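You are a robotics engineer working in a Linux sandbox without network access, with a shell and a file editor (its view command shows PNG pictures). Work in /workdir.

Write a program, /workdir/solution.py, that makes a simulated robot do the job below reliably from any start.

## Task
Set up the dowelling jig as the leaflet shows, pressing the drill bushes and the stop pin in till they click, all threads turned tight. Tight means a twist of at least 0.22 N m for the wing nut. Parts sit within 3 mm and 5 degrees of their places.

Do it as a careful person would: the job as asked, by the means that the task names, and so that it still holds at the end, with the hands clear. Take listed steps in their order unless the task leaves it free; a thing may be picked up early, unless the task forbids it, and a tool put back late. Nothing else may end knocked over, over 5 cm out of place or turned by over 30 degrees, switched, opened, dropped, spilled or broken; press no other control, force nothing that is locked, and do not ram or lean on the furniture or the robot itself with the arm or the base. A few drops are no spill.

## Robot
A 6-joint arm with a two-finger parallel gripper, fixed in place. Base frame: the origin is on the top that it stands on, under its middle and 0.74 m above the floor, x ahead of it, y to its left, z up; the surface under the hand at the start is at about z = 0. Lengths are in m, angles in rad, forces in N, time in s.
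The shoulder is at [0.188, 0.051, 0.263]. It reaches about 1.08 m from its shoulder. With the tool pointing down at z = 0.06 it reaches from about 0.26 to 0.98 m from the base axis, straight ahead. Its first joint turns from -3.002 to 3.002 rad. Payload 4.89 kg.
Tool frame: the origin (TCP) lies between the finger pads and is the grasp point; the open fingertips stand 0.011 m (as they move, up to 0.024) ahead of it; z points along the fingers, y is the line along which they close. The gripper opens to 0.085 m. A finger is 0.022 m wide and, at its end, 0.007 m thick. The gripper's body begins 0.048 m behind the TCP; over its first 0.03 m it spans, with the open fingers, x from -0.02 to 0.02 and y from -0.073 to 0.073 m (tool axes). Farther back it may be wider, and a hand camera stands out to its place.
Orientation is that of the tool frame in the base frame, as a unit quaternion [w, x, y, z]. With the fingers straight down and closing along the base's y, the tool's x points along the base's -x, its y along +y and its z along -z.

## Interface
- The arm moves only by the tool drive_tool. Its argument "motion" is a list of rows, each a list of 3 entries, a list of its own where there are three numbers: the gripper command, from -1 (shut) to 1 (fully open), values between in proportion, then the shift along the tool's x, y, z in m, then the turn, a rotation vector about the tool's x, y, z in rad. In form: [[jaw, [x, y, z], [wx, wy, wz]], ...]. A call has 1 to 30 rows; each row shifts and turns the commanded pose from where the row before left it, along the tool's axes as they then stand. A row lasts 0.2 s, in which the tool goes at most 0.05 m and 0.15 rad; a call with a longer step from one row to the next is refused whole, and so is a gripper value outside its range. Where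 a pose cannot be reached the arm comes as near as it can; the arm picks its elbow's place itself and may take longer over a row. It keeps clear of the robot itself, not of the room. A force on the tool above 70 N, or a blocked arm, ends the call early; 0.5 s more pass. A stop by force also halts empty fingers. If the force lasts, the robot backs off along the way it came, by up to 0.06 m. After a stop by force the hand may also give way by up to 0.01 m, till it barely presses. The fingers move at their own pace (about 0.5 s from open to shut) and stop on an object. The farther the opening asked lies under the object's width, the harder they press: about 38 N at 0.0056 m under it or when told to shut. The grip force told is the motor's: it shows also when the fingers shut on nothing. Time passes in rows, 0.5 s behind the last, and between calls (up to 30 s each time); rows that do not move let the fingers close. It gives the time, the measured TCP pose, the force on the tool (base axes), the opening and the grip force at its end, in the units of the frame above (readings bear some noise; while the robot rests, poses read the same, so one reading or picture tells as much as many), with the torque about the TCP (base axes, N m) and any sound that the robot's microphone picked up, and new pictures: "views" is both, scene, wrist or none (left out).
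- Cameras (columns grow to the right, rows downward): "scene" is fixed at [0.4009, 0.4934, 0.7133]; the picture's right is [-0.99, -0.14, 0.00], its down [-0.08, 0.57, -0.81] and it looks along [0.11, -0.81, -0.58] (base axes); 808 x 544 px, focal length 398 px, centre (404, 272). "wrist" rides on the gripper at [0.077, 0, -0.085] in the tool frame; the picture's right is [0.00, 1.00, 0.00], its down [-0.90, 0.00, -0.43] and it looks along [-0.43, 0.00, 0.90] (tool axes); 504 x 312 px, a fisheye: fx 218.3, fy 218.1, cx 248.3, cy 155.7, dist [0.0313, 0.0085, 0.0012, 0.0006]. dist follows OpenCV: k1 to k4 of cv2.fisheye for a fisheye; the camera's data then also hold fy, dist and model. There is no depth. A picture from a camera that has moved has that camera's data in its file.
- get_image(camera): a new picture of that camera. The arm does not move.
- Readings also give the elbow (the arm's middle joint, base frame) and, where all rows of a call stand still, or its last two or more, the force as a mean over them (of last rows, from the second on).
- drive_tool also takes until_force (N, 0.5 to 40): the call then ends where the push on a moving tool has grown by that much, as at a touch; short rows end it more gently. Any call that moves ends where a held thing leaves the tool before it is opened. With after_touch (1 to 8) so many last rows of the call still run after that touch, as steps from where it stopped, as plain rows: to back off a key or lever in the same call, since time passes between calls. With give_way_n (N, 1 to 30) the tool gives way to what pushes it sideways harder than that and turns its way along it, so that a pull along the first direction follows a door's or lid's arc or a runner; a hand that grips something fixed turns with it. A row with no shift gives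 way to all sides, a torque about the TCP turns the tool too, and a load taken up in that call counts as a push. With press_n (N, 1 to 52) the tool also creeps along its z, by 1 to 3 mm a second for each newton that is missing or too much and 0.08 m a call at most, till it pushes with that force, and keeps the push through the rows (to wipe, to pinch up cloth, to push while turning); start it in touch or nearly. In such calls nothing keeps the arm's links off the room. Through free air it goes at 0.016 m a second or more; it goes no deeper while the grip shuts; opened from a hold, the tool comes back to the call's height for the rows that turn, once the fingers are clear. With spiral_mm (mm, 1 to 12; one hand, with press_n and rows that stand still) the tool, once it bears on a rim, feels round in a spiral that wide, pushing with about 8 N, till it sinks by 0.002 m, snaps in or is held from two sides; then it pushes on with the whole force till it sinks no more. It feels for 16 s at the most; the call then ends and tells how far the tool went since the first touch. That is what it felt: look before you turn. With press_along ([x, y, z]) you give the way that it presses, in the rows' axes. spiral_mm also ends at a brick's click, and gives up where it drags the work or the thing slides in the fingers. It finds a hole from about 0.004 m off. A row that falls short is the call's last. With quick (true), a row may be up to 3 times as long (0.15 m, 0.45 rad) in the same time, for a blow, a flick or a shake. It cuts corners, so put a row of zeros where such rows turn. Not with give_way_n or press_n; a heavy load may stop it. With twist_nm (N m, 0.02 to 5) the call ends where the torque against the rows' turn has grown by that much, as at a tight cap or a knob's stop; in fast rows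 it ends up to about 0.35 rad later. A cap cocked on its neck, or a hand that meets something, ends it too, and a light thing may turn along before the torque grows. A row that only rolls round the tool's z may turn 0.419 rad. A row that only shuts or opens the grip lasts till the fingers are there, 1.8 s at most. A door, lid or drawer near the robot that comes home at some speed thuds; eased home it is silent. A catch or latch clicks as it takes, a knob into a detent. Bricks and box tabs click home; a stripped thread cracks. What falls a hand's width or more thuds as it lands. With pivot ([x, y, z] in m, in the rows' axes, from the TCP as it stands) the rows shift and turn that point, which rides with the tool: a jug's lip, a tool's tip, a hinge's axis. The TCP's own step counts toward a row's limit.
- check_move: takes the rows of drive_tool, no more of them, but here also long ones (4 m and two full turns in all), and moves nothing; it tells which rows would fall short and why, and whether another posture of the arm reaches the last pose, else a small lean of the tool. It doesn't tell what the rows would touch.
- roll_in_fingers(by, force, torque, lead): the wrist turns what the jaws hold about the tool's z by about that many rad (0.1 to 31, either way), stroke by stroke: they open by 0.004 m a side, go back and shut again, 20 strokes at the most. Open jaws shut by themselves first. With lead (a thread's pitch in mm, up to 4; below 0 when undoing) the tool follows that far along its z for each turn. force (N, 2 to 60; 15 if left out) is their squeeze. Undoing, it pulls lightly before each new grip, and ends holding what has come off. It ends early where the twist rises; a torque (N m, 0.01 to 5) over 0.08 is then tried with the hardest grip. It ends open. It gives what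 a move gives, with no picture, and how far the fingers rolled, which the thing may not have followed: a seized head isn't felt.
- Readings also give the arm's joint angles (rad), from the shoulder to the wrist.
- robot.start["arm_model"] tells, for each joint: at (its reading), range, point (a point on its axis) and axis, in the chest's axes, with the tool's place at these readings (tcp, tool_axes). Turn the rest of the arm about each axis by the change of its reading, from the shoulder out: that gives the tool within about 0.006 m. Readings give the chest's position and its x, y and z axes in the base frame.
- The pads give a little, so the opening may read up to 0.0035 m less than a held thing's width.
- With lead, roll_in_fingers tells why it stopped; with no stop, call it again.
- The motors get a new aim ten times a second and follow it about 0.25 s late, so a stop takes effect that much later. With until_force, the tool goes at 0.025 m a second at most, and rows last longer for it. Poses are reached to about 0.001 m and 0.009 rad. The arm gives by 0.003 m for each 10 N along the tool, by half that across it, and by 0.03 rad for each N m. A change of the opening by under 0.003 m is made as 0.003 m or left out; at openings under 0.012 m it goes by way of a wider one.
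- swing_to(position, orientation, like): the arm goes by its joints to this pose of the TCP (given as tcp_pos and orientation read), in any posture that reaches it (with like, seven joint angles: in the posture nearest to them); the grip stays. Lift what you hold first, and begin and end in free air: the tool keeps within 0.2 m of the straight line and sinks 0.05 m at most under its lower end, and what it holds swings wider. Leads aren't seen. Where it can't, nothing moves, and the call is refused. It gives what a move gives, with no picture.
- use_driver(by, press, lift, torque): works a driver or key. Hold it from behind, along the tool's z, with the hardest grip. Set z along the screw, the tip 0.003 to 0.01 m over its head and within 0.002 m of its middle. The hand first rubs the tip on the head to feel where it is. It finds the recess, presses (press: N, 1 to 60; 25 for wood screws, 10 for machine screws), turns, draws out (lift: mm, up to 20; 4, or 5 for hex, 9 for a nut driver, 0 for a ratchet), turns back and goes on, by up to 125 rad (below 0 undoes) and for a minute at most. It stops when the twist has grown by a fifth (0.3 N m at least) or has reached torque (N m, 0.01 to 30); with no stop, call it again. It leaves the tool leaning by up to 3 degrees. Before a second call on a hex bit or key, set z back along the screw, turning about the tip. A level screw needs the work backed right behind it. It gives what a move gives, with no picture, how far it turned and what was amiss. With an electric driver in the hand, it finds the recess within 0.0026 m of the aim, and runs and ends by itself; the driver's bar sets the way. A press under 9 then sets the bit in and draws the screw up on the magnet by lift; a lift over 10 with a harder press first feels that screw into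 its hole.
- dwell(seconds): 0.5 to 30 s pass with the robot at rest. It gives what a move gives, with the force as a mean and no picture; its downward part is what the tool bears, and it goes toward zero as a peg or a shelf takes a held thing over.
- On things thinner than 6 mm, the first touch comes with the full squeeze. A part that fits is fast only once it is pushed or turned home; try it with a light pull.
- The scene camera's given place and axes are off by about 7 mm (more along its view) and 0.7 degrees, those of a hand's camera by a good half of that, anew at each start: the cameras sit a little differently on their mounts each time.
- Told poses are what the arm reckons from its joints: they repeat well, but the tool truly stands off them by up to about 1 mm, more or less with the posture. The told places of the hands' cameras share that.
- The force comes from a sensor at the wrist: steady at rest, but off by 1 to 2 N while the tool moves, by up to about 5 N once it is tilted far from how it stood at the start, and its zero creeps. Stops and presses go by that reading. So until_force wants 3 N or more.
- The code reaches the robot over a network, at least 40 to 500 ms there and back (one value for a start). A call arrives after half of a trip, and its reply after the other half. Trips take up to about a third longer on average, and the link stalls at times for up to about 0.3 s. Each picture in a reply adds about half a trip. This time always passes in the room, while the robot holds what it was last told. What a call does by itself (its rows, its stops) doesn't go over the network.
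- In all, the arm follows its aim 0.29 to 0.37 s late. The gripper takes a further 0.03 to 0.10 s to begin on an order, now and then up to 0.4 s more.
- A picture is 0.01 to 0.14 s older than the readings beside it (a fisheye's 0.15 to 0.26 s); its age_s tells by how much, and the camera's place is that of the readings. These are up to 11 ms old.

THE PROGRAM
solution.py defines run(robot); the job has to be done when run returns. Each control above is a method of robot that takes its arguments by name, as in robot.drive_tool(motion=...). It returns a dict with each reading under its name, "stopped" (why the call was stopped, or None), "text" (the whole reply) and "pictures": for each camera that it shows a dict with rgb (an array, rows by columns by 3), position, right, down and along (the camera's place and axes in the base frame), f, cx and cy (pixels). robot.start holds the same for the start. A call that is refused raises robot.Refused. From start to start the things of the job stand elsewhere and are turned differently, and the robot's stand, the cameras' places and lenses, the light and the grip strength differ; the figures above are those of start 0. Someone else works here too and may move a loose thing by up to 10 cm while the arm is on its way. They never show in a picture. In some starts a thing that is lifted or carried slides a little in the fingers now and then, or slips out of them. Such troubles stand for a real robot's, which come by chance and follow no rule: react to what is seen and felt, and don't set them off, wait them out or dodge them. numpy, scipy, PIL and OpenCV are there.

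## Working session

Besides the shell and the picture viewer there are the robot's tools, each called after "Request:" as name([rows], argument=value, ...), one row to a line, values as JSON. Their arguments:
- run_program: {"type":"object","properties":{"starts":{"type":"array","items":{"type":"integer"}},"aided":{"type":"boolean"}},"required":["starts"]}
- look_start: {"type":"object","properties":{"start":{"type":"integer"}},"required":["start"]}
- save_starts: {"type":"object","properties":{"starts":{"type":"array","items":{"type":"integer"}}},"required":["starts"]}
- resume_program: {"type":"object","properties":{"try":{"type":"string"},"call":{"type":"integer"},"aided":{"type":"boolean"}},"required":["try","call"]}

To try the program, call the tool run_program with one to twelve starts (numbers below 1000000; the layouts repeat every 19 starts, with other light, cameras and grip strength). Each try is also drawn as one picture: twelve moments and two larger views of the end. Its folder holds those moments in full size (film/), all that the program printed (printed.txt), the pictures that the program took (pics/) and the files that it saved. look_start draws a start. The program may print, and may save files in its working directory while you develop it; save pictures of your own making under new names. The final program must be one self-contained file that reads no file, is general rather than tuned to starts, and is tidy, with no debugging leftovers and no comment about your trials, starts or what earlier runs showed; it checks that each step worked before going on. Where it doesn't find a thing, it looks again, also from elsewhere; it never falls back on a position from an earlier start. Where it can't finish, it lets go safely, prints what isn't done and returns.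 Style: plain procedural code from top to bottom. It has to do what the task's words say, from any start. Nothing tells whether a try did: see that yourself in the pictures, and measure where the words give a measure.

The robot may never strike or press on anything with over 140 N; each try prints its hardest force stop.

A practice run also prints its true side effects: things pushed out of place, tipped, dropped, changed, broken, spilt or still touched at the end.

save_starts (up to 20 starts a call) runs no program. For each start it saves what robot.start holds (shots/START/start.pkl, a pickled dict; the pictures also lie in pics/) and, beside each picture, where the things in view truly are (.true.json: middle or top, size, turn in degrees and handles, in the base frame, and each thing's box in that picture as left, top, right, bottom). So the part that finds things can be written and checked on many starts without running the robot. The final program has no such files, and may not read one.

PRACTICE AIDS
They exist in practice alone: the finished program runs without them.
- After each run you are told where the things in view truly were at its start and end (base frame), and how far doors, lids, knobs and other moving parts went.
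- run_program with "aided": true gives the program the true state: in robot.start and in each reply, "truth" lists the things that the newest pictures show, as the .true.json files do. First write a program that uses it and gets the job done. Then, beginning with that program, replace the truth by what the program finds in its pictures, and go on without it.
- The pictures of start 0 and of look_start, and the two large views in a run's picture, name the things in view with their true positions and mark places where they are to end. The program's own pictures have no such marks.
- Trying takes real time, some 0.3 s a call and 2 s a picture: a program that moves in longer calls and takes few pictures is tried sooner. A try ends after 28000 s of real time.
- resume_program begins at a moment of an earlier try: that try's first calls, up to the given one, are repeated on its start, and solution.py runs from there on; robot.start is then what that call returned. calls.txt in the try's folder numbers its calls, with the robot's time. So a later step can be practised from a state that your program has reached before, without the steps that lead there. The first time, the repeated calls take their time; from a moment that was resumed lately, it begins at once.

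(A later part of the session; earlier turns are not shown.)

```bash
cd /workdir && cat src/i_job.py
```

```text
# ---------------------------------------------------------------- handling one part

def rise(job, height=LIFT):
    """Go straight up, as far as the arm can."""
    job.aim = job.tool if np.linalg.norm(job.aim[:3, 3] - job.tool[:3, 3]) > 0.002 else job.aim
    return slide(job, shifted(job.aim, Z * height), 0.02)


def lower(job, tool, force):
    """Go gently down to a pose or to a touch. Gives how far above the pose the hand stands."""
    slide(job, tool, 0.002 if job.aim[2, 3] - tool[2, 3] < 0.058 else 0.003, until_force=force)
    return job.tool[2, 3] - tool[2, 3]


def let_go(job, slack=0.004):
    """Open the fingers a little, go straight up, then open them wide."""
    if job.held:
        job.held.pose, job.held = job.tool @ job.held.in_hand, None
    if job.opening == 0:
        set_fingers(job, job.reply["width"] + 2 * slack)
    rise(job)
    set_fingers(job, FULL_OPENING)


def go_over(job, point, yaws, opening, sweep=0.0):
    """Hover with the fingers straight down over a point for their tips, at the best of the yaws.

    The wrist must be free to turn on by `sweep`. Gives the tool's pose with the tips at the point.
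    """
    tools = frame(point + Z * tip_reach(opening), about(Z, yaws) @ DOWN)
    turns = tools[:, None] @ frame(axes=about(Z, np.linspace(0, sweep, 9)))
    solids = [solid for solid in obstacles(job) if gap_to(solid, point) > 0.012]
    rooms = clearance(job, turns.reshape(-1, 4, 4), opening, solids).reshape(len(tools), -1).min(1)
    rolls = joints_for(tools)[:, 5]
    costs = np.where((rooms > 0.001) & (rolls + sweep < job.limits[5, 1] - 0.07),
                     np.abs(rolls + sweep / 2) - 200 * np.minimum(rooms, 0.015), np.inf)
    for index in np.argsort(costs)[:min(np.isfinite(costs).sum(), 4)]:
        if travel(job, shifted(tools[index], Z * 0.04)):
            return tools[index]
    return None


def pick(job, part, plan):
    """Take the part up. False if it has moved, is out of reach or did not come along."""
    kind, grip, part.pose = part.kind, plan.grip, part.pose @ plan.spin
    part.failed.append(part.pose @ grip)
    if not travel(job, shifted(part.pose @ grip, Z * LIFT)):
        return False
    solids, view = obstacles(job, part), snap(job)
    if best_views([view], middle_of(part) - Z * 0.02, solids, 1):
        score, pose = refine(kind, part.pose, [view], solids, on_flat(kind, 0.001))
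        if score < 0.15 or np.linalg.norm(spot(pose, kind.middle) - middle_of(part)) > 0.005:
            return False
    part.pose = refine(kind, part.pose, part.views + [view], solids, on_flat(kind, 0.0007))[1]
    tool = part.pose @ grip
    set_fingers(job, plan.opening)
    if not (within_reach(job, line(job.aim, tool)) and slide(job, shifted(tool, Z * 0.032))):
        let_go(job)
        return False
    above = lowest_tip(tool, plan.hold.width) - floor_of(job, part)
    advance = lowest_tip(tool, plan.opening) - lowest_tip(tool, plan.hold.width)
    deeper = above + advance + 0.003 if above < 0.002 else 0
    lower(job, shifted(tool, -Z * deeper), 5)
    short = job.tool[2, 3] - tool[2, 3]
    if job.reply["stopped"]:
        rise(job, advance + 0.0005)
    width = set_fingers(job, 0) if short < 0.002 else 0
    least = plan.hold.width - 0.0045 if plan.hold.square else 0.55 * plan.hold.width
    if not least < width < plan.hold.width + 0.003:
        let_go(job)
        return False
    part.in_hand, job.held = inverse(grip), part
    part.in_hand[[0, 2], 3] = (inverse(job.tool) @ part.pose)[[0, 2], 3]
    part.failed.pop()
    rise(job)
    return job.held is part


def carry(job, part, plan, goals, height):
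    """Hold the part that high over the best of the goals that the arm gets to, and give that goal."""
    for level in GRASP_LEVELS:
        tools, costs = goal_costs(job, part, goals, plan.grip[None], plan.hold.width, level)
        costs = costs[:, 0] + 0.05 * np.abs(joints_for(tools[:, 0]) - joints_for(job.aim)).sum(1)
        for index in np.argsort(costs)[:min(np.isfinite(costs).sum(), 6)]:
            over = shifted(goals.poses[index] @ inverse(part.in_hand), Z * height)
            if travel(job, over) and within_reach(job, line(over, tools[index, 0])):
                return goals.poses[index]
            if not job.held:
                return None
    return None


def set_down(job, part, plan):
    """Lay the held part on free bench."""
    goal = carry(job, part, plan, bench_places(job, part), LIFT)
    if goal is not None:
        tool = goal @ inverse(part.in_hand)
        slide(job, shifted(tool, Z * 0.02))
        lower(job, shifted(tool, -Z * 0.002), 4)
    elif job.held:
        lower(job, shifted(job.aim, -Z * job.aim[2, 3]), 4)
    let_go(job)


def insert(job, part, plan):
    """Put the held part on its stud or into its hole. True if it went in far enough to be let go."""
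    kind, grip = part.kind, inverse(part.in_hand)
    mouth = kind.shank or STUD_TOP - part.seat[2, 3]
    short = short_of_seat(kind, grip, job.reply["width"])
    captive = max(short + 0.003, 0.009)
    goal = carry(job, part, plan, part.seats, mouth + 0.016)
    if goal is None:
        return False
    for twist, spiral in ((0, 4), (0.007, 6), (-0.007, 6))[:3 if kind is BAR else 2]:
        tool = goal @ frame(axes=about(Z, twist)) @ grip
        if slide(job, shifted(tool, Z * (mouth + 0.008)), 0.01):
            lower(job, shifted(tool, Z * (short - 0.002)), 5)
            for feel in ({}, {"spiral_mm": spiral}):
                if job.held and job.tool[2, 3] - tool[2, 3] > captive:
                    rest(job, 3, press_n=8, press_along=(-job.tool[2, :3]).tolist(), **feel)
        if not job.held or job.tool[2, 3] - tool[2, 3] <= captive:
            return job.held is part
        rise(job, tool[2, 3] + mouth + 0.016 - job.tool[2, 3])
    return False


def drag_free(job, part):
    """Draw a part that no grasp fits toward free space, with the shut fingertips resting on it."""
    middle, hull = middle_of(part), apply(part.pose, part.kind.hull)
    shifts = 0.035 * ANY_YAW[:, :3, 0]
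    ways = hull[hull[:, 2] > middle[2] - 0.005] + shifts[:, None, None] * np.array([0.3, 0.6, 1])[:, None, None]
    room = np.min([gap_to(solid, ways).min(-1) for solid in obstacles(job, part)], 0)
    merit = np.minimum(room, 0.04).sum(1) - 0.3 * np.linalg.norm(middle + shifts - job.jig[:3, 3], axis=1)
    tool = go_over(job, hull[hull[:, 2] > hull[:, 2].max() - 0.001].mean(0), yaw_of(ANY_YAW), 0)
    if tool is not None:
        set_fingers(job, 0)
        lower(job, shifted(tool, -Z * 0.014), 4)
        slide(job, shifted(job.aim, shifts[merit.argmax()]), 0.003, press_n=4)
        part.pose = shifted(part.pose, shifts[merit.argmax()])
        rise(job)
        set_fingers(job, FULL_OPENING)


def place(job, part):
    """Bring a loose part to its stud or hole, by way of the bench if it cannot be held rightly at once."""
    for _ in range(10):
        if not locate(job, part):
            return False
        if on_seat(part):
            return True
        check_neighbours(job, part)
        plan = plan_grasp(job, part)
        if plan is None:
            drag_free(job, part)
            part.failed = []
        elif pick(job, part, plan):
            if plan.direct and insert(job, part, plan):
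                let_go(job)
                if part.kind.shank or measure_on_seat(job, part):
                    return True
            elif job.held:
                set_down(job, part, plan)
        if job.opening != FULL_OPENING:
            let_go(job)
    return False


# ---------------------------------------------------------------- making a part fast

def over_seat(part, height):
    return part.seat[:3, 3] + Z * height


def press_on(job, part):
    """Feel with the shut fingers that a bush or the pin stands in its hole, and press it past its click."""
    tool = go_over(job, over_seat(part, part.kind.height), yaw_of(ANY_YAW), 0)
    if tool is None:
        return False
    set_fingers(job, 0)
    proud = lower(job, shifted(tool, -Z * 0.003), 4) - 0.003
    stands = bool(job.reply["stopped"]) and proud < 0.0105
    for force in (15, 28, 40, 52, 52):
        if stands and (force < 30 or not job.clicked):
            rest(job, 4, press_n=force)
    rise(job)
    set_fingers(job, FULL_OPENING)
    return stands


def straighten(job, part):
    """Pinch the head of a bush or the pin crosswise, so that it stands true in its hole."""
    opening = part.kind.holds[0].width + 0.016
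    for slant in (np.pi / 4, -np.pi / 4):
        yaws = yaw_of(job.jig) + slant + np.array([0, np.pi])
        tool = go_over(job, over_seat(part, part.kind.height - 0.006), yaws, opening)
        if tool is not None:
            set_fingers(job, opening)
            if lower(job, tool, 5) < 0.003:
                set_fingers(job, 0)
            let_go(job)


def press_home(job, part):
    """Press a bush or the pin in until it clicks; one that jams is set straight first."""
    for _ in range(3):
        if not press_on(job, part):
            part.pose = shifted(part.seat, Z * part.kind.shank)
            return False
        if job.clicked:
            part.pose = part.seat
            return True
        straighten(job, part)
    return False


def screwed(tool, angle, steps, lead=0.0):
    """Poses that turn the tool clockwise about its axis, following a thread with that lead."""
    angles = np.linspace(0, angle, steps + 1)[1:]
    return tool @ frame(angles[:, None] * Z * lead / (2 * np.pi), about(Z, angles))


def run_down(job, part):
    """Turn the wing nut by its wing tips, half a turn at a time, until it bears on the bar."""
    opening = 0.052
    tool = go_over(job, over_seat(part, 0.009), yaw_of(part.pose) + np.array([0.5, 1.5]) * np.pi, opening, 2.7)
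    if tool is None:
        return False
    set_fingers(job, opening)
    if lower(job, tool, 6) > 0.003:
        return False
    stroke = min(np.pi, job.limits[5, 1] - 0.05 - joints_for(tool)[5])
    for _ in range(20):
        if abs(set_fingers(job, 0) - 0.042) > 0.004:
            return False
        whole = drive(job, screwed(job.aim, stroke, 14, THREAD_LEAD), twist_nm=0.12)
        part.pose = frame(part.seat[:3, 3], about(Z, yaw_of(job.tool) + np.pi / 2))
        set_fingers(job, opening)
        if not whole:
            return True
        tool = frame(tool[:3, 3], job.aim[:3, :3])
        drive(job, screwed(tool, -np.pi, 8))
        stroke = np.pi
    return False


def bears_on_bar(job, part):
    """Feel for the tops of the wings, from the grip on their tips, to tell whether the nut is right down."""
    opening = 0.032
    tool = frame(over_seat(part, NUT.height + tip_reach(opening)), job.aim[:3, :3])
    slide(job, shifted(tool, Z * 0.012), 0.01)
    set_fingers(job, opening)
    return abs(lower(job, shifted(tool, -Z * 0.004), 4) - 0.004) < 0.002


def tighten(job, part):
    """Turn the nut tight with the half-open fingers as a fork on its wings."""
    opening, lag = 0.024, 0.73
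    tool = go_over(job, over_seat(part, 0.004), yaw_of(part.pose) + np.array([0, np.pi]), opening, 2.2)
    if tool is None:
        return False
    set_fingers(job, opening)
    if lower(job, tool, 6) > 0.003:
        return False
    rest(job, 3)
    idle, twists = job.reply["ft_torque"][2], [0]
    drive(job, screwed(job.aim, lag - 0.15, 5), twist_nm=0.2)
    for _ in range(5):
        drive(job, screwed(job.aim, 0.6, 30), twist_nm=0.33)
        if "torque" in (job.reply["stopped"] or ""):
            break
    while len(twists) < 70 and np.sum(np.array(twists) > TIGHT) < 2:
        drive(job, list(screwed(job.aim, 0.025 if max(twists) > 0.15 else 0.04, 1)) * 3)
        twists.append(job.reply["ft_torque"][2] - idle)
    part.pose = frame(part.seat[:3, 3], about(Z, yaw_of(job.tool) + lag))
    drive(job, screwed(job.tool, -0.15, 1))
    return np.sum(np.array(twists) > TIGHT) >= 2


def screw_on(job, part):
    """Run a wing nut down its stud and turn it tight."""
    for _ in range(3):
        done = run_down(job, part) and bears_on_bar(job, part)
        let_go(job)
        if done:
            done = tighten(job, part)
            let_go(job)
        if done or not measure_on_seat(job, part):
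            return done
    return False


# ---------------------------------------------------------------- the job

def new_job(robot):
    job = SimpleNamespace(robot=robot, parts=[], held=None, jig=None, fixed=[], views=[], clicked=False,
                          opening=FULL_OPENING, camera_error=np.eye(4))
    note(job, robot.start)
    job.aim = job.tool
    job.limits = np.delete(np.array(robot.start["arm_model"]["range"]), 2, 0)
    job.camera_told = inverse(job.tool) @ view_of(robot.start["pictures"]["wrist"]).told
    return job


def parts_in_order(jig):
    """The leaflet's steps: each part with its seat."""
    steps = [(RISER, (x, STUD_Y, PLATE_TOP)) for x in (-STUD_X, STUD_X)] + [(BAR, (0, STUD_Y, RISER_TOP))]
    steps += [(NUT, (x, STUD_Y, BAR_TOP)) for x in (-STUD_X, STUD_X)]
    steps += [(kind, (x, STUD_Y, BAR_TOP - kind.shank)) for kind, (_, _, x, _) in zip(BUSH_KINDS, BUSHES)]
    steps += [(PIN, PIN_HOLE + (PLATE_TOP - PIN.shank,))]
    parts = []
    for kind, at in steps:
        poses = jig @ frame(at) @ ANY_YAW[::24 if kind is BAR else 1]
        parts.append(SimpleNamespace(kind=kind, seat=poses[0], pose=None, in_hand=None, fitted=False, failed=[],
                                     views=[], seats=SimpleNamespace(poses=poses, costs=np.zeros(len(poses)))))
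    return parts


def fit(job, part):
    """Put the part in its place and make it fast."""
    job.clicked = False
    fasten = screw_on if part.kind is NUT else press_home if part.kind.shank else None
    for _ in range(3):
        if not place(job, part):
            return False
        if fasten is None or fasten(job, part):
            return True
    return False


def assemble(job):
    for part in job.parts:
        part.fitted = part.fitted or fit(job, part)
        if not part.fitted:
            break


def withdraw(job):
    """Put down whatever is still held, and take the open hand well clear of the work."""
    if job.held:
        lower(job, shifted(job.aim, -Z * job.aim[2, 3]), 4)
        let_go(job)
    travel(job, raised(job.aim, 0.2))
    set_fingers(job, FULL_OPENING)


def run(robot):
    job = new_job(robot)
    if not find_jig(job):
        print("Nothing is done: the jig was not found.")
        return
    job.parts = parts_in_order(job.jig)
    try:
        map_parts(job)
        assemble(job)
    finally:
        withdraw(job)
        missing = [part.kind.name for part in job.parts if not part.fitted]
        print("Not done: " + ", ".join(missing) + "." if missing else "The jig is set up.")
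```

```bash
cd /workdir && cat src/a_model.py src/b_arm.py src/b_parts.py src/c_camera.py
```

```text
"""Set up the dowelling jig: risers, guide bar, wing nuts, drill bushes, stop pin.

Poses are 4 x 4 matrices in the robot's base frame; lengths are in metres.
A part's own frame has its origin at the middle of its foot and z along its axis.
The jig's frame lies on the bench amid the plate's four screws, with y toward the fence.
"""
from itertools import islice, product
from types import SimpleNamespace

import cv2
import numpy as np
from scipy.optimize import least_squares
from scipy.spatial.transform import Rotation

X, Y, Z = np.eye(3)
DOWN = np.diag([-1.0, 1.0, -1.0])
BENCH, WOOD, WALNUT, PAPER = (90, 65, 45), (165, 125, 85), (105, 70, 50), (200, 190, 180)
STEEL, BLACK, BORE = (175, 165, 150), (50, 45, 40), (8, 5, 3)
RED, YELLOW, BLUE = (165, 55, 42), (195, 155, 42), (70, 95, 140)


# ---------------------------------------------------------------- frames and solids

def frame(origin=(0, 0, 0), axes=np.eye(3)):
    """A pose, or a stack of poses, from origins and axes."""
    origin, axes = np.asarray(origin, float), np.asarray(axes, float)
    pose = np.zeros(np.broadcast_shapes(origin.shape[:-1], axes.shape[:-2]) + (4, 4))
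    pose[..., :3, :3], pose[..., :3, 3], pose[..., 3, 3] = axes, origin, 1
    return pose


def turn(vector):
    """Rotation matrices from rotation vectors."""
    vector = np.asarray(vector, float)
    return Rotation.from_rotvec(vector.reshape(-1, 3)).as_matrix().reshape(vector.shape + (3,))


def about(axis, angle):
    return turn(np.asarray(angle, float)[..., None] * axis)


def inverse(pose):
    return np.linalg.inv(pose)


def apply(pose, points):
    return np.asarray(points, float) @ np.swapaxes(pose[..., :3, :3], -1, -2) + pose[..., None, :3, 3]


def spot(pose, point):
    return pose[..., :3, :3] @ np.asarray(point, float) + pose[..., :3, 3]


def shifted(pose, shift):
    return frame(shift) @ pose


def first(entry):
    return entry[0]


def unit(vector):
    return vector / (np.linalg.norm(vector, axis=-1, keepdims=True) + 1e-12)


def angle_between(a, b):
    return Rotation.from_matrix(a[:3, :3].T @ b[:3, :3]).magnitude()


def yaw_of(pose):
    return np.arctan2(pose[..., 1, 0], pose[..., 0, 0])


def prism(outline, low, high, pose=np.eye(4), colour=BLACK):
    """A convex solid: an anticlockwise outline drawn out along z. Its faces are (normal, offset)."""
    outline = np.asarray(outline, float)
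    side = unit(np.roll(outline, -1, 0) - outline)
    normals = np.vstack([np.c_[side[:, 1], -side[:, 0], np.zeros(len(side))], -Z, Z])
    offsets = np.r_[(normals[:-2, :2] * outline).sum(1), -low, high]
    corners = np.vstack([np.c_[outline, np.full(len(outline), z)] for z in (low, high)])
    return moved(SimpleNamespace(corners=corners, normals=normals, offsets=offsets, colour=colour), pose)


def moved(solid, pose):
    normals = solid.normals @ pose[:3, :3].T
    return SimpleNamespace(corners=apply(pose, solid.corners), normals=normals,
                           offsets=solid.offsets + normals @ pose[:3, 3], colour=solid.colour)


def shrunk(solid, by):
    return SimpleNamespace(**{**vars(solid), "offsets": solid.offsets - by})


def box(x0, x1, y0, y1, low, high, colour=BLACK):
    return prism([(x0, y0), (x1, y0), (x1, y1), (x0, y1)], low, high, colour=colour)


def cylinder(diameter, low, high, at=(0, 0), colour=BLACK, sides=24):
    angles = np.arange(sides) * 2 * np.pi / sides
    return prism(np.c_[np.cos(angles), np.sin(angles)] * diameter / 2 + at, low, high, colour=colour)


def gap_to(solid, points):
    """Distance of points from a solid: exact before its faces, on the short side at its edges."""
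    return (points @ solid.normals.T - solid.offsets).max(-1)


def first_hit(eye, points, solids):
    """Where rays from the eye through points first meet a solid: its number or -1, the share of the way, the normal."""
    rays = points - eye
    number, share, normal = np.full(len(rays), -1), np.full(len(rays), np.inf), np.tile(Z, (len(rays), 1))
    for index, solid in enumerate(solids):
        rate = rays @ solid.normals.T
        cross = (solid.offsets - solid.normals @ eye) / np.where(np.abs(rate) < 1e-12, 1e-12, rate)
        entering = np.where(rate < 0, cross, 0)
        enter = entering.max(1)
        hit = (enter > 0) & (enter < share) & (enter < np.where(rate >= 0, cross, np.inf).min(1))
        number[hit], share[hit], normal[hit] = index, enter[hit], solid.normals[entering[hit].argmax(1)]
    return number, share, normal


def hidden(eye, points, solids):
    return first_hit(eye, np.reshape(points, (-1, 3)), solids)[1] < 0.995


# ---------------------------------------------------------------- the things of the job

PLATE_TOP, FENCE_TOP, BLOCK_TOP, STUD_TOP = 0.018, 0.038, 0.024, 0.078
RISER_TOP, BAR_TOP = 0.042, 0.064
STUD_X, STUD_Y, BUSH_X = 0.110, 0.024, 0.048
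THREAD_LEAD = 0.00125
TIGHT = 0.36  # N m: the 0.22 asked for, with a margin for the sensor
PIN_HOLE = (-0.060, -0.033)
PLATE_MARKS = [(x, y, 0.003) for x in (-0.145, 0.145) for y in (-0.048, 0.048)] + [PIN_HOLE + (0.011,)]
PLATE = box(-0.16, 0.16, -0.063, 0.087, 0, PLATE_TOP, WOOD)
PLATE_FACE = box(-0.16, 0.16, -0.0625, 0.0625, 0, PLATE_TOP)
FENCE = box(-0.16, 0.16, 0.0625, 0.081, 0, FENCE_TOP, WOOD)
STUDS = [cylinder(0.008, PLATE_TOP, STUD_TOP, (x, STUD_Y), STEEL, 8) for x in (-STUD_X, STUD_X)]
BLOCK = box(-0.055, 0.055, -0.055, 0.055, 0, BLOCK_TOP, WOOD)
SIDEWAYS = frame(axes=np.array([Y, Z, X]).T)
LEAFLET_WIDTH, LEAFLET_LEAN, LEAFLET_TOP, LEAFLET_DEPTH = 0.42, 0.134, 0.265, 0.193
LEAFLET = prism([(0, 0), (LEAFLET_DEPTH, 0), (LEAFLET_LEAN, LEAFLET_TOP)],
                -LEAFLET_WIDTH / 2, LEAFLET_WIDTH / 2, SIDEWAYS, PAPER)


# ---------------------------------------------------------------- the arm's model

SHOULDER = np.array([0.06, 0.0, 0.263])
UPPER_ARM, FOREARM, WRIST_LINK, TOOL_LENGTH, SIDE_OFFSET = 0.425, 0.392, 0.100, 0.242, 0.134
UPPER_BALLS = 8
TOOL_AT_ZERO = np.array([-X, Z, Y]).T
FULL_OPENING, PAD_HALF, PAD_LENGTH = 0.085, 0.011, 0.0375
PLINTH = box(-0.13, 0.155, -0.22, 0.135, 0, 0.103)
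ROBOT_BODY = [cylinder(0.19, 0, 0.35, SHOULDER[:2], sides=12), cylinder(0.1, 0, 1.2, (-0.09, -0.18), sides=8)]


def joints_for(tool):
    """Joint angles, elbow up, for tool poses; not-a-number out of reach."""
    with np.errstate(invalid="ignore"):
        wrist = tool[..., :3, 3] - TOOL_LENGTH * tool[..., :3, 2] - SHOULDER
        radius = np.hypot(wrist[..., 0], wrist[..., 1])
        pan = np.arctan2(wrist[..., 1], wrist[..., 0]) - np.arcsin(np.minimum(SIDE_OFFSET / radius, 1))
        rest = about(Z, -pan) @ tool[..., :3, :3] @ TOOL_AT_ZERO.T
        pitch = np.arctan2(-rest[..., 0, 1], -rest[..., 2, 1])
        out = np.sqrt(radius ** 2 - SIDE_OFFSET ** 2) - WRIST_LINK * np.cos(pitch)
        up = wrist[..., 2] + WRIST_LINK * np.sin(pitch)
        elbow = np.arccos((out ** 2 + up ** 2 - UPPER_ARM ** 2 - FOREARM ** 2) / (2 * UPPER_ARM * FOREARM))
        lift = np.arctan2(out, up) - np.arctan2(FOREARM * np.sin(elbow), UPPER_ARM + FOREARM * np.cos(elbow))
        return np.stack([pan, lift, elbow, lift + elbow - pitch, np.arccos(np.clip(rest[..., 1, 1], -1, 1)),
                         np.arctan2(-rest[..., 1, 0], rest[..., 1, 2])], -1)


def tool_axes(joints):
    pan, lift, elbow, bend, swing, roll = np.moveaxis(joints, -1, 0)
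    return about(Z, pan) @ about(Y, lift + elbow - bend) @ about(X, -swing) @ about(Y, roll) @ TOOL_AT_ZERO


def joint_room(job, joints):
    """How far the joints stay from their ends, from a stretched elbow and from a folded wrist."""
    room = np.minimum(joints - job.limits[:, 0], job.limits[:, 1] - joints).min(-1)
    room = np.minimum(room, np.minimum(joints[..., 2] - 0.2, np.sin(joints[..., 4]) - 0.35))
    return np.nan_to_num(room - 0.06, nan=-1.0)


def tip_reach(opening):
    """How far the fingertips stand ahead of the TCP."""
    return np.interp(opening, [0, 0.025, 0.04, 0.06, 0.085], [0.0238, 0.0237, 0.0223, 0.0188, 0.0107])


def hand_solids(opening):
    """What the fingers hide from the wrist camera, in the tool frame."""
    tip, inner = tip_reach(opening), opening / 2
    solids = [cylinder(0.076, -0.14, -0.066, sides=12)]
    for pose in (np.eye(4), frame(axes=about(Z, np.pi))):
        link = [(inner + 0.001, tip - 0.036), (0.004, -0.08), (0.04, -0.11), (0.072, -0.085), (0.072, -0.05),
                (inner + 0.034, tip - 0.043), (inner + 0.01, tip - 0.026)]
        solids += [moved(box(-PAD_HALF, PAD_HALF, inner, inner + 0.0075, tip - PAD_LENGTH, tip), pose),
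                   prism(cv2.convexHull(np.float32(link))[:, 0], -0.016, 0.016, pose @ SIDEWAYS)]
    return solids


def hand_balls(opening):
    """Balls (x, y, z, radius) that fill the hand and its camera, in the tool frame."""
    tip, inner = tip_reach(opening), opening / 2
    finger = [(x, inner + y, tip, 0) for x in (-PAD_HALF, 0, PAD_HALF) for y in (0, 0.007)]
    finger += [(x, inner + 0.0037, tip - back, 0.0038) for x in (-0.0075, 0, 0.0075)
               for back in (0.004, 0.011, 0.018, 0.025)]
    finger += [(x, inner + y, tip - back, radius) for x in (-0.007, 0.007)
               for y, back, radius in ((0.008, 0.034, 0.007), (0.016, 0.042, 0.009), (0.023, 0.052, 0.010))]
    finger += [(0, inner + 0.01, tip - 0.06, 0.019), (0, 0.052, -0.068, 0.02)]
    body = [(0, 0, -0.075, 0.027), (0, 0, -0.1, 0.042), (0, 0, -0.135, 0.044), (0, 0, -0.17, 0.046),
            (0.081, 0, -0.094, 0.027), (0.055, 0, -0.11, 0.016),
            (-0.034, 0, -0.095, 0.027), (-0.034, 0, -0.125, 0.027)]
    return np.array(finger + [(x, -y, z, r) for x, y, z, r in finger] + body)


def arm_balls(tool, joints):
    """Centres and radii of balls along the arm: the wrist's, the forearm's and last the upper arm's."""
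    pan, lift, elbow = joints[..., 0], joints[..., 1], joints[..., 2]
    ahead = np.stack([np.cos(pan), np.sin(pan), 0 * pan], -1)
    side = np.cross(Z, ahead)
    upper = UPPER_ARM * (ahead * np.sin(lift)[..., None] + Z * np.cos(lift)[..., None])
    fore = FOREARM * (ahead * np.sin(lift + elbow)[..., None] + Z * np.cos(lift + elbow)[..., None])
    inner = SHOULDER + upper + fore
    last = tool[..., :3, 3] - TOOL_LENGTH * tool[..., :3, 2]
    middle = inner + SIDE_OFFSET * side
    balls = [(last + 0.04 * tool[..., :3, 2], 0.046), (last - 0.02 * tool[..., :3, 2], 0.05), (last, 0.055),
             (middle - 0.25 * (last - middle), 0.05), (middle, 0.055), ((inner + middle) / 2, 0.048), (inner, 0.058)]
    balls += [(SHOULDER + upper + k * fore, 0.055) for k in (0, 0.2, 0.4, 0.6, 0.8)]
    balls += [(SHOULDER + 0.138 * side + k * upper, 0.055) for k in np.linspace(0, 1, UPPER_BALLS)]
    return np.stack([centre for centre, _ in balls], -2), np.array([radius for _, radius in balls])


def clearance(job, tools, opening, solids, load=np.zeros((0, 3))):
    """Room left round the robot and its load (points) at each tool pose; below zero where it touches or cannot go.

    The fingertips may come close to the bench; the hand and the arm, known less exactly, count with a margin.
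    """
    joints = joints_for(tools)
    room = joint_room(job, joints)
    able = room > 0
    if not able.any():
        return room
    balls = np.vstack([np.c_[load, np.zeros(len(load))], hand_balls(opening)])
    arm, arm_radii = arm_balls(tools[able], joints[able])
    centres = np.concatenate([apply(tools[able], balls[:, :3]), arm], 1)
    radii = np.r_[balls[:, 3], arm_radii]
    radii = radii + np.where(radii > 0.025, 0.006, 0)
    gaps = np.where((centres[..., 2] - radii)[:, len(load):].min(1) < 0.0012, -1.0, 0.05)
    for solid in solids:
        near = ((centres + radii[:, None] > solid.corners.min(0) - 0.02)
                & (centres - radii[:, None] < solid.corners.max(0) + 0.02)).all(-1)
        near[:, -UPPER_BALLS:] &= solid.corners[:, 2].max() > 0.3
        rows, columns = np.nonzero(near)
        np.minimum.at(gaps, rows, gap_to(solid, centres[near]) - radii[columns])
    for solid in ROBOT_BODY:
        gaps = np.minimum(gaps, (gap_to(solid, centres[:, :-UPPER_BALLS]) - radii[:-UPPER_BALLS]).min(1))
    outer = np.r_[np.nonzero(balls[:, 3] > 0.019)[0], len(balls) + np.arange(5)]
    apart = np.linalg.norm(centres[:, outer, None] - arm[:, None, -UPPER_BALLS:], axis=-1) - radii[outer, None]
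    room[able] = np.minimum(gaps, apart.min((1, 2)) - 0.075)
    return room


# ---------------------------------------------------------------- the loose parts' models

UPRIGHT, LYING, UPSIDE_DOWN = about(X, [0, np.pi / 2, np.pi])
ANY_YAW = frame(axes=about(Z, np.arange(24) * np.pi / 12))
BUSHES = [("red", RED, -BUSH_X, 0.012), ("yellow", YELLOW, 0, 0.014), ("blue", BLUE, BUSH_X, 0.016)]
WING = [(0.0075, 0.0015), (0.0115, 0.0015), (0.021, 0.0115), (0.021, 0.021), (0.015, 0.022), (0.0075, 0.0115)]


def edges_of(solids, spacing):
    """Points along the edges of solids, as columns: point, direction, the two faces' normals, the solid's number."""
    rows = []
    for number, solid in enumerate(solids):
        sides = len(solid.corners) // 2
        for i in range(sides):
            after = (i + 1) % sides
            for a, b, faces in ((i, after, [i, sides]), (i + sides, after + sides, [i, sides + 1]),
                                (after, after + sides, [i, after])):
                run = solid.corners[b] - solid.corners[a]
                count = int(np.ceil(np.linalg.norm(run) / spacing)) if np.linalg.norm(run) > 0.0005 else 0
                rows += [np.r_[solid.corners[a] + run * (k + 0.5) / count, run / count,
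                               solid.normals[faces].ravel(), number] for k in range(count)]
    return np.array(rows)


def new_hold(closing, width, lines, cost=0.0, square=True, fine=1, clear_of=()):
    """Tool poses, in a part's frame, whose pads cover some of each contact line, and what each pose costs.

    The fingers close along `closing` down to `width`. Only a square hold sets the part true enough to fit it.
    """
    lines = np.array(lines, float).reshape(-1, 2, 3)
    run = lines[0, 0] - lines[0, 1]
    axes, length = np.array([np.cross(closing, unit(run)), closing, unit(run)]).T, np.linalg.norm(run)
    lean, aside, depth = (value.ravel() for value in np.meshgrid(
        np.arange(0, 6.28, np.pi / 12 / fine), np.arange(-12, 13, 3 / fine) / 1000, np.arange(1, 22, 2 / fine) / 1000))
    tip = tip_reach(width)
    tools = frame(lines.mean((0, 1)), about(closing, lean) @ axes) @ frame(np.c_[aside, 0 * aside, depth - tip])
    points = apply(inverse(tools), np.linspace(lines[:, 0], lines[:, 1], 15).reshape(-1, 3))
    inside = np.minimum(PAD_HALF - np.abs(points[..., 0]), tip - points[..., 2]).reshape(len(tools), 15, -1)
    bite = length * np.clip(inside / 0.004, 0, 1).mean(1).min(1)
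    costs = cost + 2.5 * np.maximum(1 - bite / min(length, 0.014), 0) ** 1.5 + 5 * np.abs(aside)
    good = bite > 0.005 / fine
    for solid, ball in product(clear_of, hand_balls(width)):
        good &= gap_to(solid, spot(tools, ball[:3])) > ball[3] + 0.001
    return SimpleNamespace(tools=tools[good], costs=costs[good], leans=lean[good], width=width, square=square)


def new_kind(name, solids, paint, rests, signs, holds, alike=ANY_YAW, shank=0.0, proud=0.0, spacing=0.004,
             releases=None):
    """A kind of part: its solids and the discs painted on them, the ways (axes, doubt) it can rest on a flat top,
    the blobs (colour, radius, height) by which it catches the eye, its holds, the turns that leave it the same,
    and the ways (axes, cost) in which it may be let go on the bench."""
    hull = np.vstack([solid.corners for solid in solids])
    middle = (hull.min(0) + hull.max(0)) / 2

    def standing(axes):
        return frame(-Z * (hull @ axes[2]).min() - (axes @ middle) * (1, 1, 0), axes)

    return SimpleNamespace(name=name, solids=solids, looks=solids + paint, middle=middle, signs=signs, holds=holds,
                           rests=[(standing(axes), doubt) for axes, doubt in rests], alike=alike, shank=shank,
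                           releases=[(standing(axes), cost) for axes, cost in releases or rests[:1]], proud=proud,
                           edges=edges_of(solids + paint, spacing), hull=edges_of(solids, 0.015)[:, :3],
                           radius=np.linalg.norm(hull - middle, axis=1).max(), height=hull[:, 2].max())


def bore(diameter, height, at=(0, 0)):
    return [cylinder(diameter, z - 0.0002, z + 0.0002, at, BORE, 12) for z in (0, height)]


def odd_hold(solids, closing):
    """A hold by the ends or over the corners, for getting a lying part out of a narrow place."""
    outline = np.vstack([solid.corners[np.abs(solid.corners[:, 1]) < 0.002] for solid in solids]) * (1, 0, 1)
    reach, across = outline @ closing, np.cross(Y, closing)
    low, high = (outline[np.abs(reach - end) < 0.0003].mean(0) for end in (reach.min(), reach.max()))
    half = max(abs((high - low) @ across) / 2, 0.003)
    return new_hold(closing, np.ptp(reach), (low + high) / 2 + np.outer((-half, half), across), 0.6 + 100 * half, False)


def wing_hold(boss):
    """A hold on one wing of a nut by its edges, for getting the nut out of a narrow place."""
    along = about(Y, 0.69) @ Z
    closing = np.cross(Y, along)
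    return new_hold(closing, 0.0113, 0.0033 * closing + np.outer((0.019, 0.029), along), 1.0, False, 2, [boss])


def tip_hold(skew):
    """A hold on a wing nut from tip to tip, with its wings that much askew between the pads."""
    closing, corner = about(Z, skew) @ X, np.array([0.021, 0.0015 * np.sign(skew), 0])
    lines = [[side * corner + Z * height for height in (0.0115, 0.021)] for side in (1, -1)]
    return new_hold(closing, 2 * corner @ closing, lines, 3.7 * abs(skew), skew == 0, 2)


def plug_kind(name, colour, shank, head, hollow, proud, signs):
    """A part with a steel shank under a wider head, each (diameter, length), that stands proud until it clicks."""
    height = shank[1] + head[1]
    solids = [cylinder(shank[0], 0, shank[1], colour=STEEL), cylinder(head[0], shank[1], height, colour=colour)]
    tipped = about(X, np.arctan2(shank[1], (head[0] - shank[0]) / 2))
    holds = [new_hold(X, head[0], [Z * shank[1], Z * height])]
    holds += [odd_hold(solids, closing) for closing in about(Y, -np.arange(1, 8) * np.pi / 8) @ X]
    rests = [(LYING, 0), (UPRIGHT, 0.02), (UPSIDE_DOWN, 0.03), (tipped, 0.05)]
    return new_kind(name, solids, bore(hollow, height) if hollow else [], rests, signs, holds, shank=shank[1],
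                    proud=proud)


RISER = new_kind("riser", [cylinder(0.028, 0, 0.024, colour=WALNUT)], bore(0.009, 0.024),
                 [(UPRIGHT, 0), (LYING, 0.02)], [(BORE, 0.004, 0.024), (BORE, 0.012, 0.012)],
                 [new_hold(X, 0.028, [0 * Z, 0.024 * Z])],
                 np.vstack([ANY_YAW, ANY_YAW @ frame(0.024 * Z, UPSIDE_DOWN)]))
BAR = new_kind("guide bar", [box(-0.13, 0.13, -0.018, 0.018, 0, 0.022, WOOD)],
               [cylinder(shank + 0.017, 0.0219, 0.0221, (x, 0), colour, 16) for _, colour, x, shank in BUSHES]
               + sum([bore(shank + 0.0006, 0.022, (x, 0)) for _, _, x, shank in BUSHES], [])
               + bore(0.0094, 0.022, (-STUD_X, 0)) + bore(0.0094, 0.022, (STUD_X, 0)),
               [(UPRIGHT, 0), (LYING, 0.02), (UPSIDE_DOWN, 0.04), (LYING.T, 0.04)], [(YELLOW, 0.015, 0.022)],
               [new_hold(side * Y, 0.036, [(x, 0, 0), (x, 0, 0.022)], 12 * abs(x))
                for x in (0, -0.025, 0.025, -0.05, 0.05) for side in (1, -1)], ANY_YAW[:1], spacing=0.012)
NUT_SOLIDS = [cylinder(0.018, 0, 0.011, colour=STEEL)]
NUT_SOLIDS += [prism(WING, -0.0015, 0.0015, frame(axes=about(Z, a) @ LYING), STEEL) for a in (0, np.pi)]
NUT_TIPPED, NUT_ROLL = about(X, 2.15), 0.3
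NUT_RESTS = [(LYING @ about(Z, roll), 0) for roll in (0, NUT_ROLL, -NUT_ROLL)]
NUT_RESTS += [(UPRIGHT, 0.02), (NUT_TIPPED, 0.035), (UPSIDE_DOWN, 0.09)]
NUT_HOLDS = [tip_hold(skew) for skew in (0, NUT_ROLL, -NUT_ROLL)]
NUT_HOLDS += [new_hold(Y, 0.018, [0 * Z, 0.011 * Z], 0.3), wing_hold(NUT_SOLIDS[0])]
NUT_HOLDS += [odd_hold(NUT_SOLIDS, closing) for closing in (Z, about(Y, 0.39) @ X)]
NUT_RELEASES = [(about(X, lean), 4 * lean ** 2) for lean in (0, 0.26, 0.4, 0.53, 0.66)] + [(LYING, 7), (NUT_TIPPED, 10)]
NUT = new_kind("wing nut", NUT_SOLIDS, bore(0.008, 0.011), NUT_RESTS, [(STEEL, 0.014, 0.009)], NUT_HOLDS,
               ANY_YAW[::12], proud=0.007, releases=NUT_RELEASES)
PIN = plug_kind("stop pin", BLACK, (0.01, 0.014), (0.018, 0.024), 0, 0.005,
                [(STEEL, 0.005, 0.009), (BLACK, 0.009, 0.012)])
BUSH_KINDS = [plug_kind(name + " bush", colour, (shank, 0.02), (shank + 0.012, 0.012), shank - 0.006, 0.0015,
                        [(colour, 0.011, 0.02)]) for name, colour, _, shank in BUSHES]


# ---------------------------------------------------------------- pictures

def tone(rgb):
    """Colour as lightness, redness and yellowness, in which the light's strength and cast only add an offset."""
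    return np.log(np.asarray(rgb, np.float32) + 8) @ np.float32([[0.17, 1.3, 0], [0.17, -1.3, 1], [0.17, 0, -1]])


def view_of(picture):
    """A picture with its camera's told pose and lens."""
    axes = Rotation.from_matrix(np.array([picture["right"], picture["down"], picture["along"]]).T).as_matrix()
    rgb = np.asarray(picture["rgb"], np.float32)
    told = frame(picture["position"], axes)
    return SimpleNamespace(log=np.log(rgb + 8), tone=blur(tone(rgb), 0.6), lit=np.ones(rgb.shape[:2], np.float32),
                           told=told, pose=told, hand=[], dist=picture.get("dist"),
                           focal=np.array([picture["f"], picture.get("fy", picture["f"])]),
                           centre=np.array([picture["cx"], picture["cy"]]))


def project(view, points, pose=None):
    """Pixel (column, row) of points."""
    pose = view.pose if pose is None else pose
    local = (points - pose[:3, 3]) @ pose[:3, :3]
    if view.dist is None:
        return view.centre + view.focal * local[..., :2] / np.maximum(local[..., 2:], 1e-3)
    radius = np.hypot(local[..., 0], local[..., 1]) + 1e-9
    angle = np.arctan2(radius, local[..., 2])
    bent = angle * np.polyval(np.r_[view.dist[::-1], 1], angle * angle)
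    return view.centre + view.focal * local[..., :2] * (bent / radius)[..., None]


def sample(image, pixels):
    """Values of an image at pixels; zero outside it."""
    flat = pixels.reshape(-1, pixels.shape[-2], 2).astype(np.float32)
    values = cv2.remap(image, flat, None, cv2.INTER_LINEAR, borderMode=cv2.BORDER_CONSTANT)
    return values.reshape(pixels.shape[:-1] + image.shape[2:])


def blur(image, sigma):
    return cv2.GaussianBlur(image, (0, 0), sigma)


def grid(pose, half_x, half_y, step):
    """Points on a pose's xy plane, as rows (y) by columns (x)."""
    xs, ys = np.meshgrid(np.arange(-half_x, half_x + step / 2, step), np.arange(-half_y, half_y + step / 2, step))
    return apply(pose, np.stack([xs, ys, 0 * xs], -1))
```

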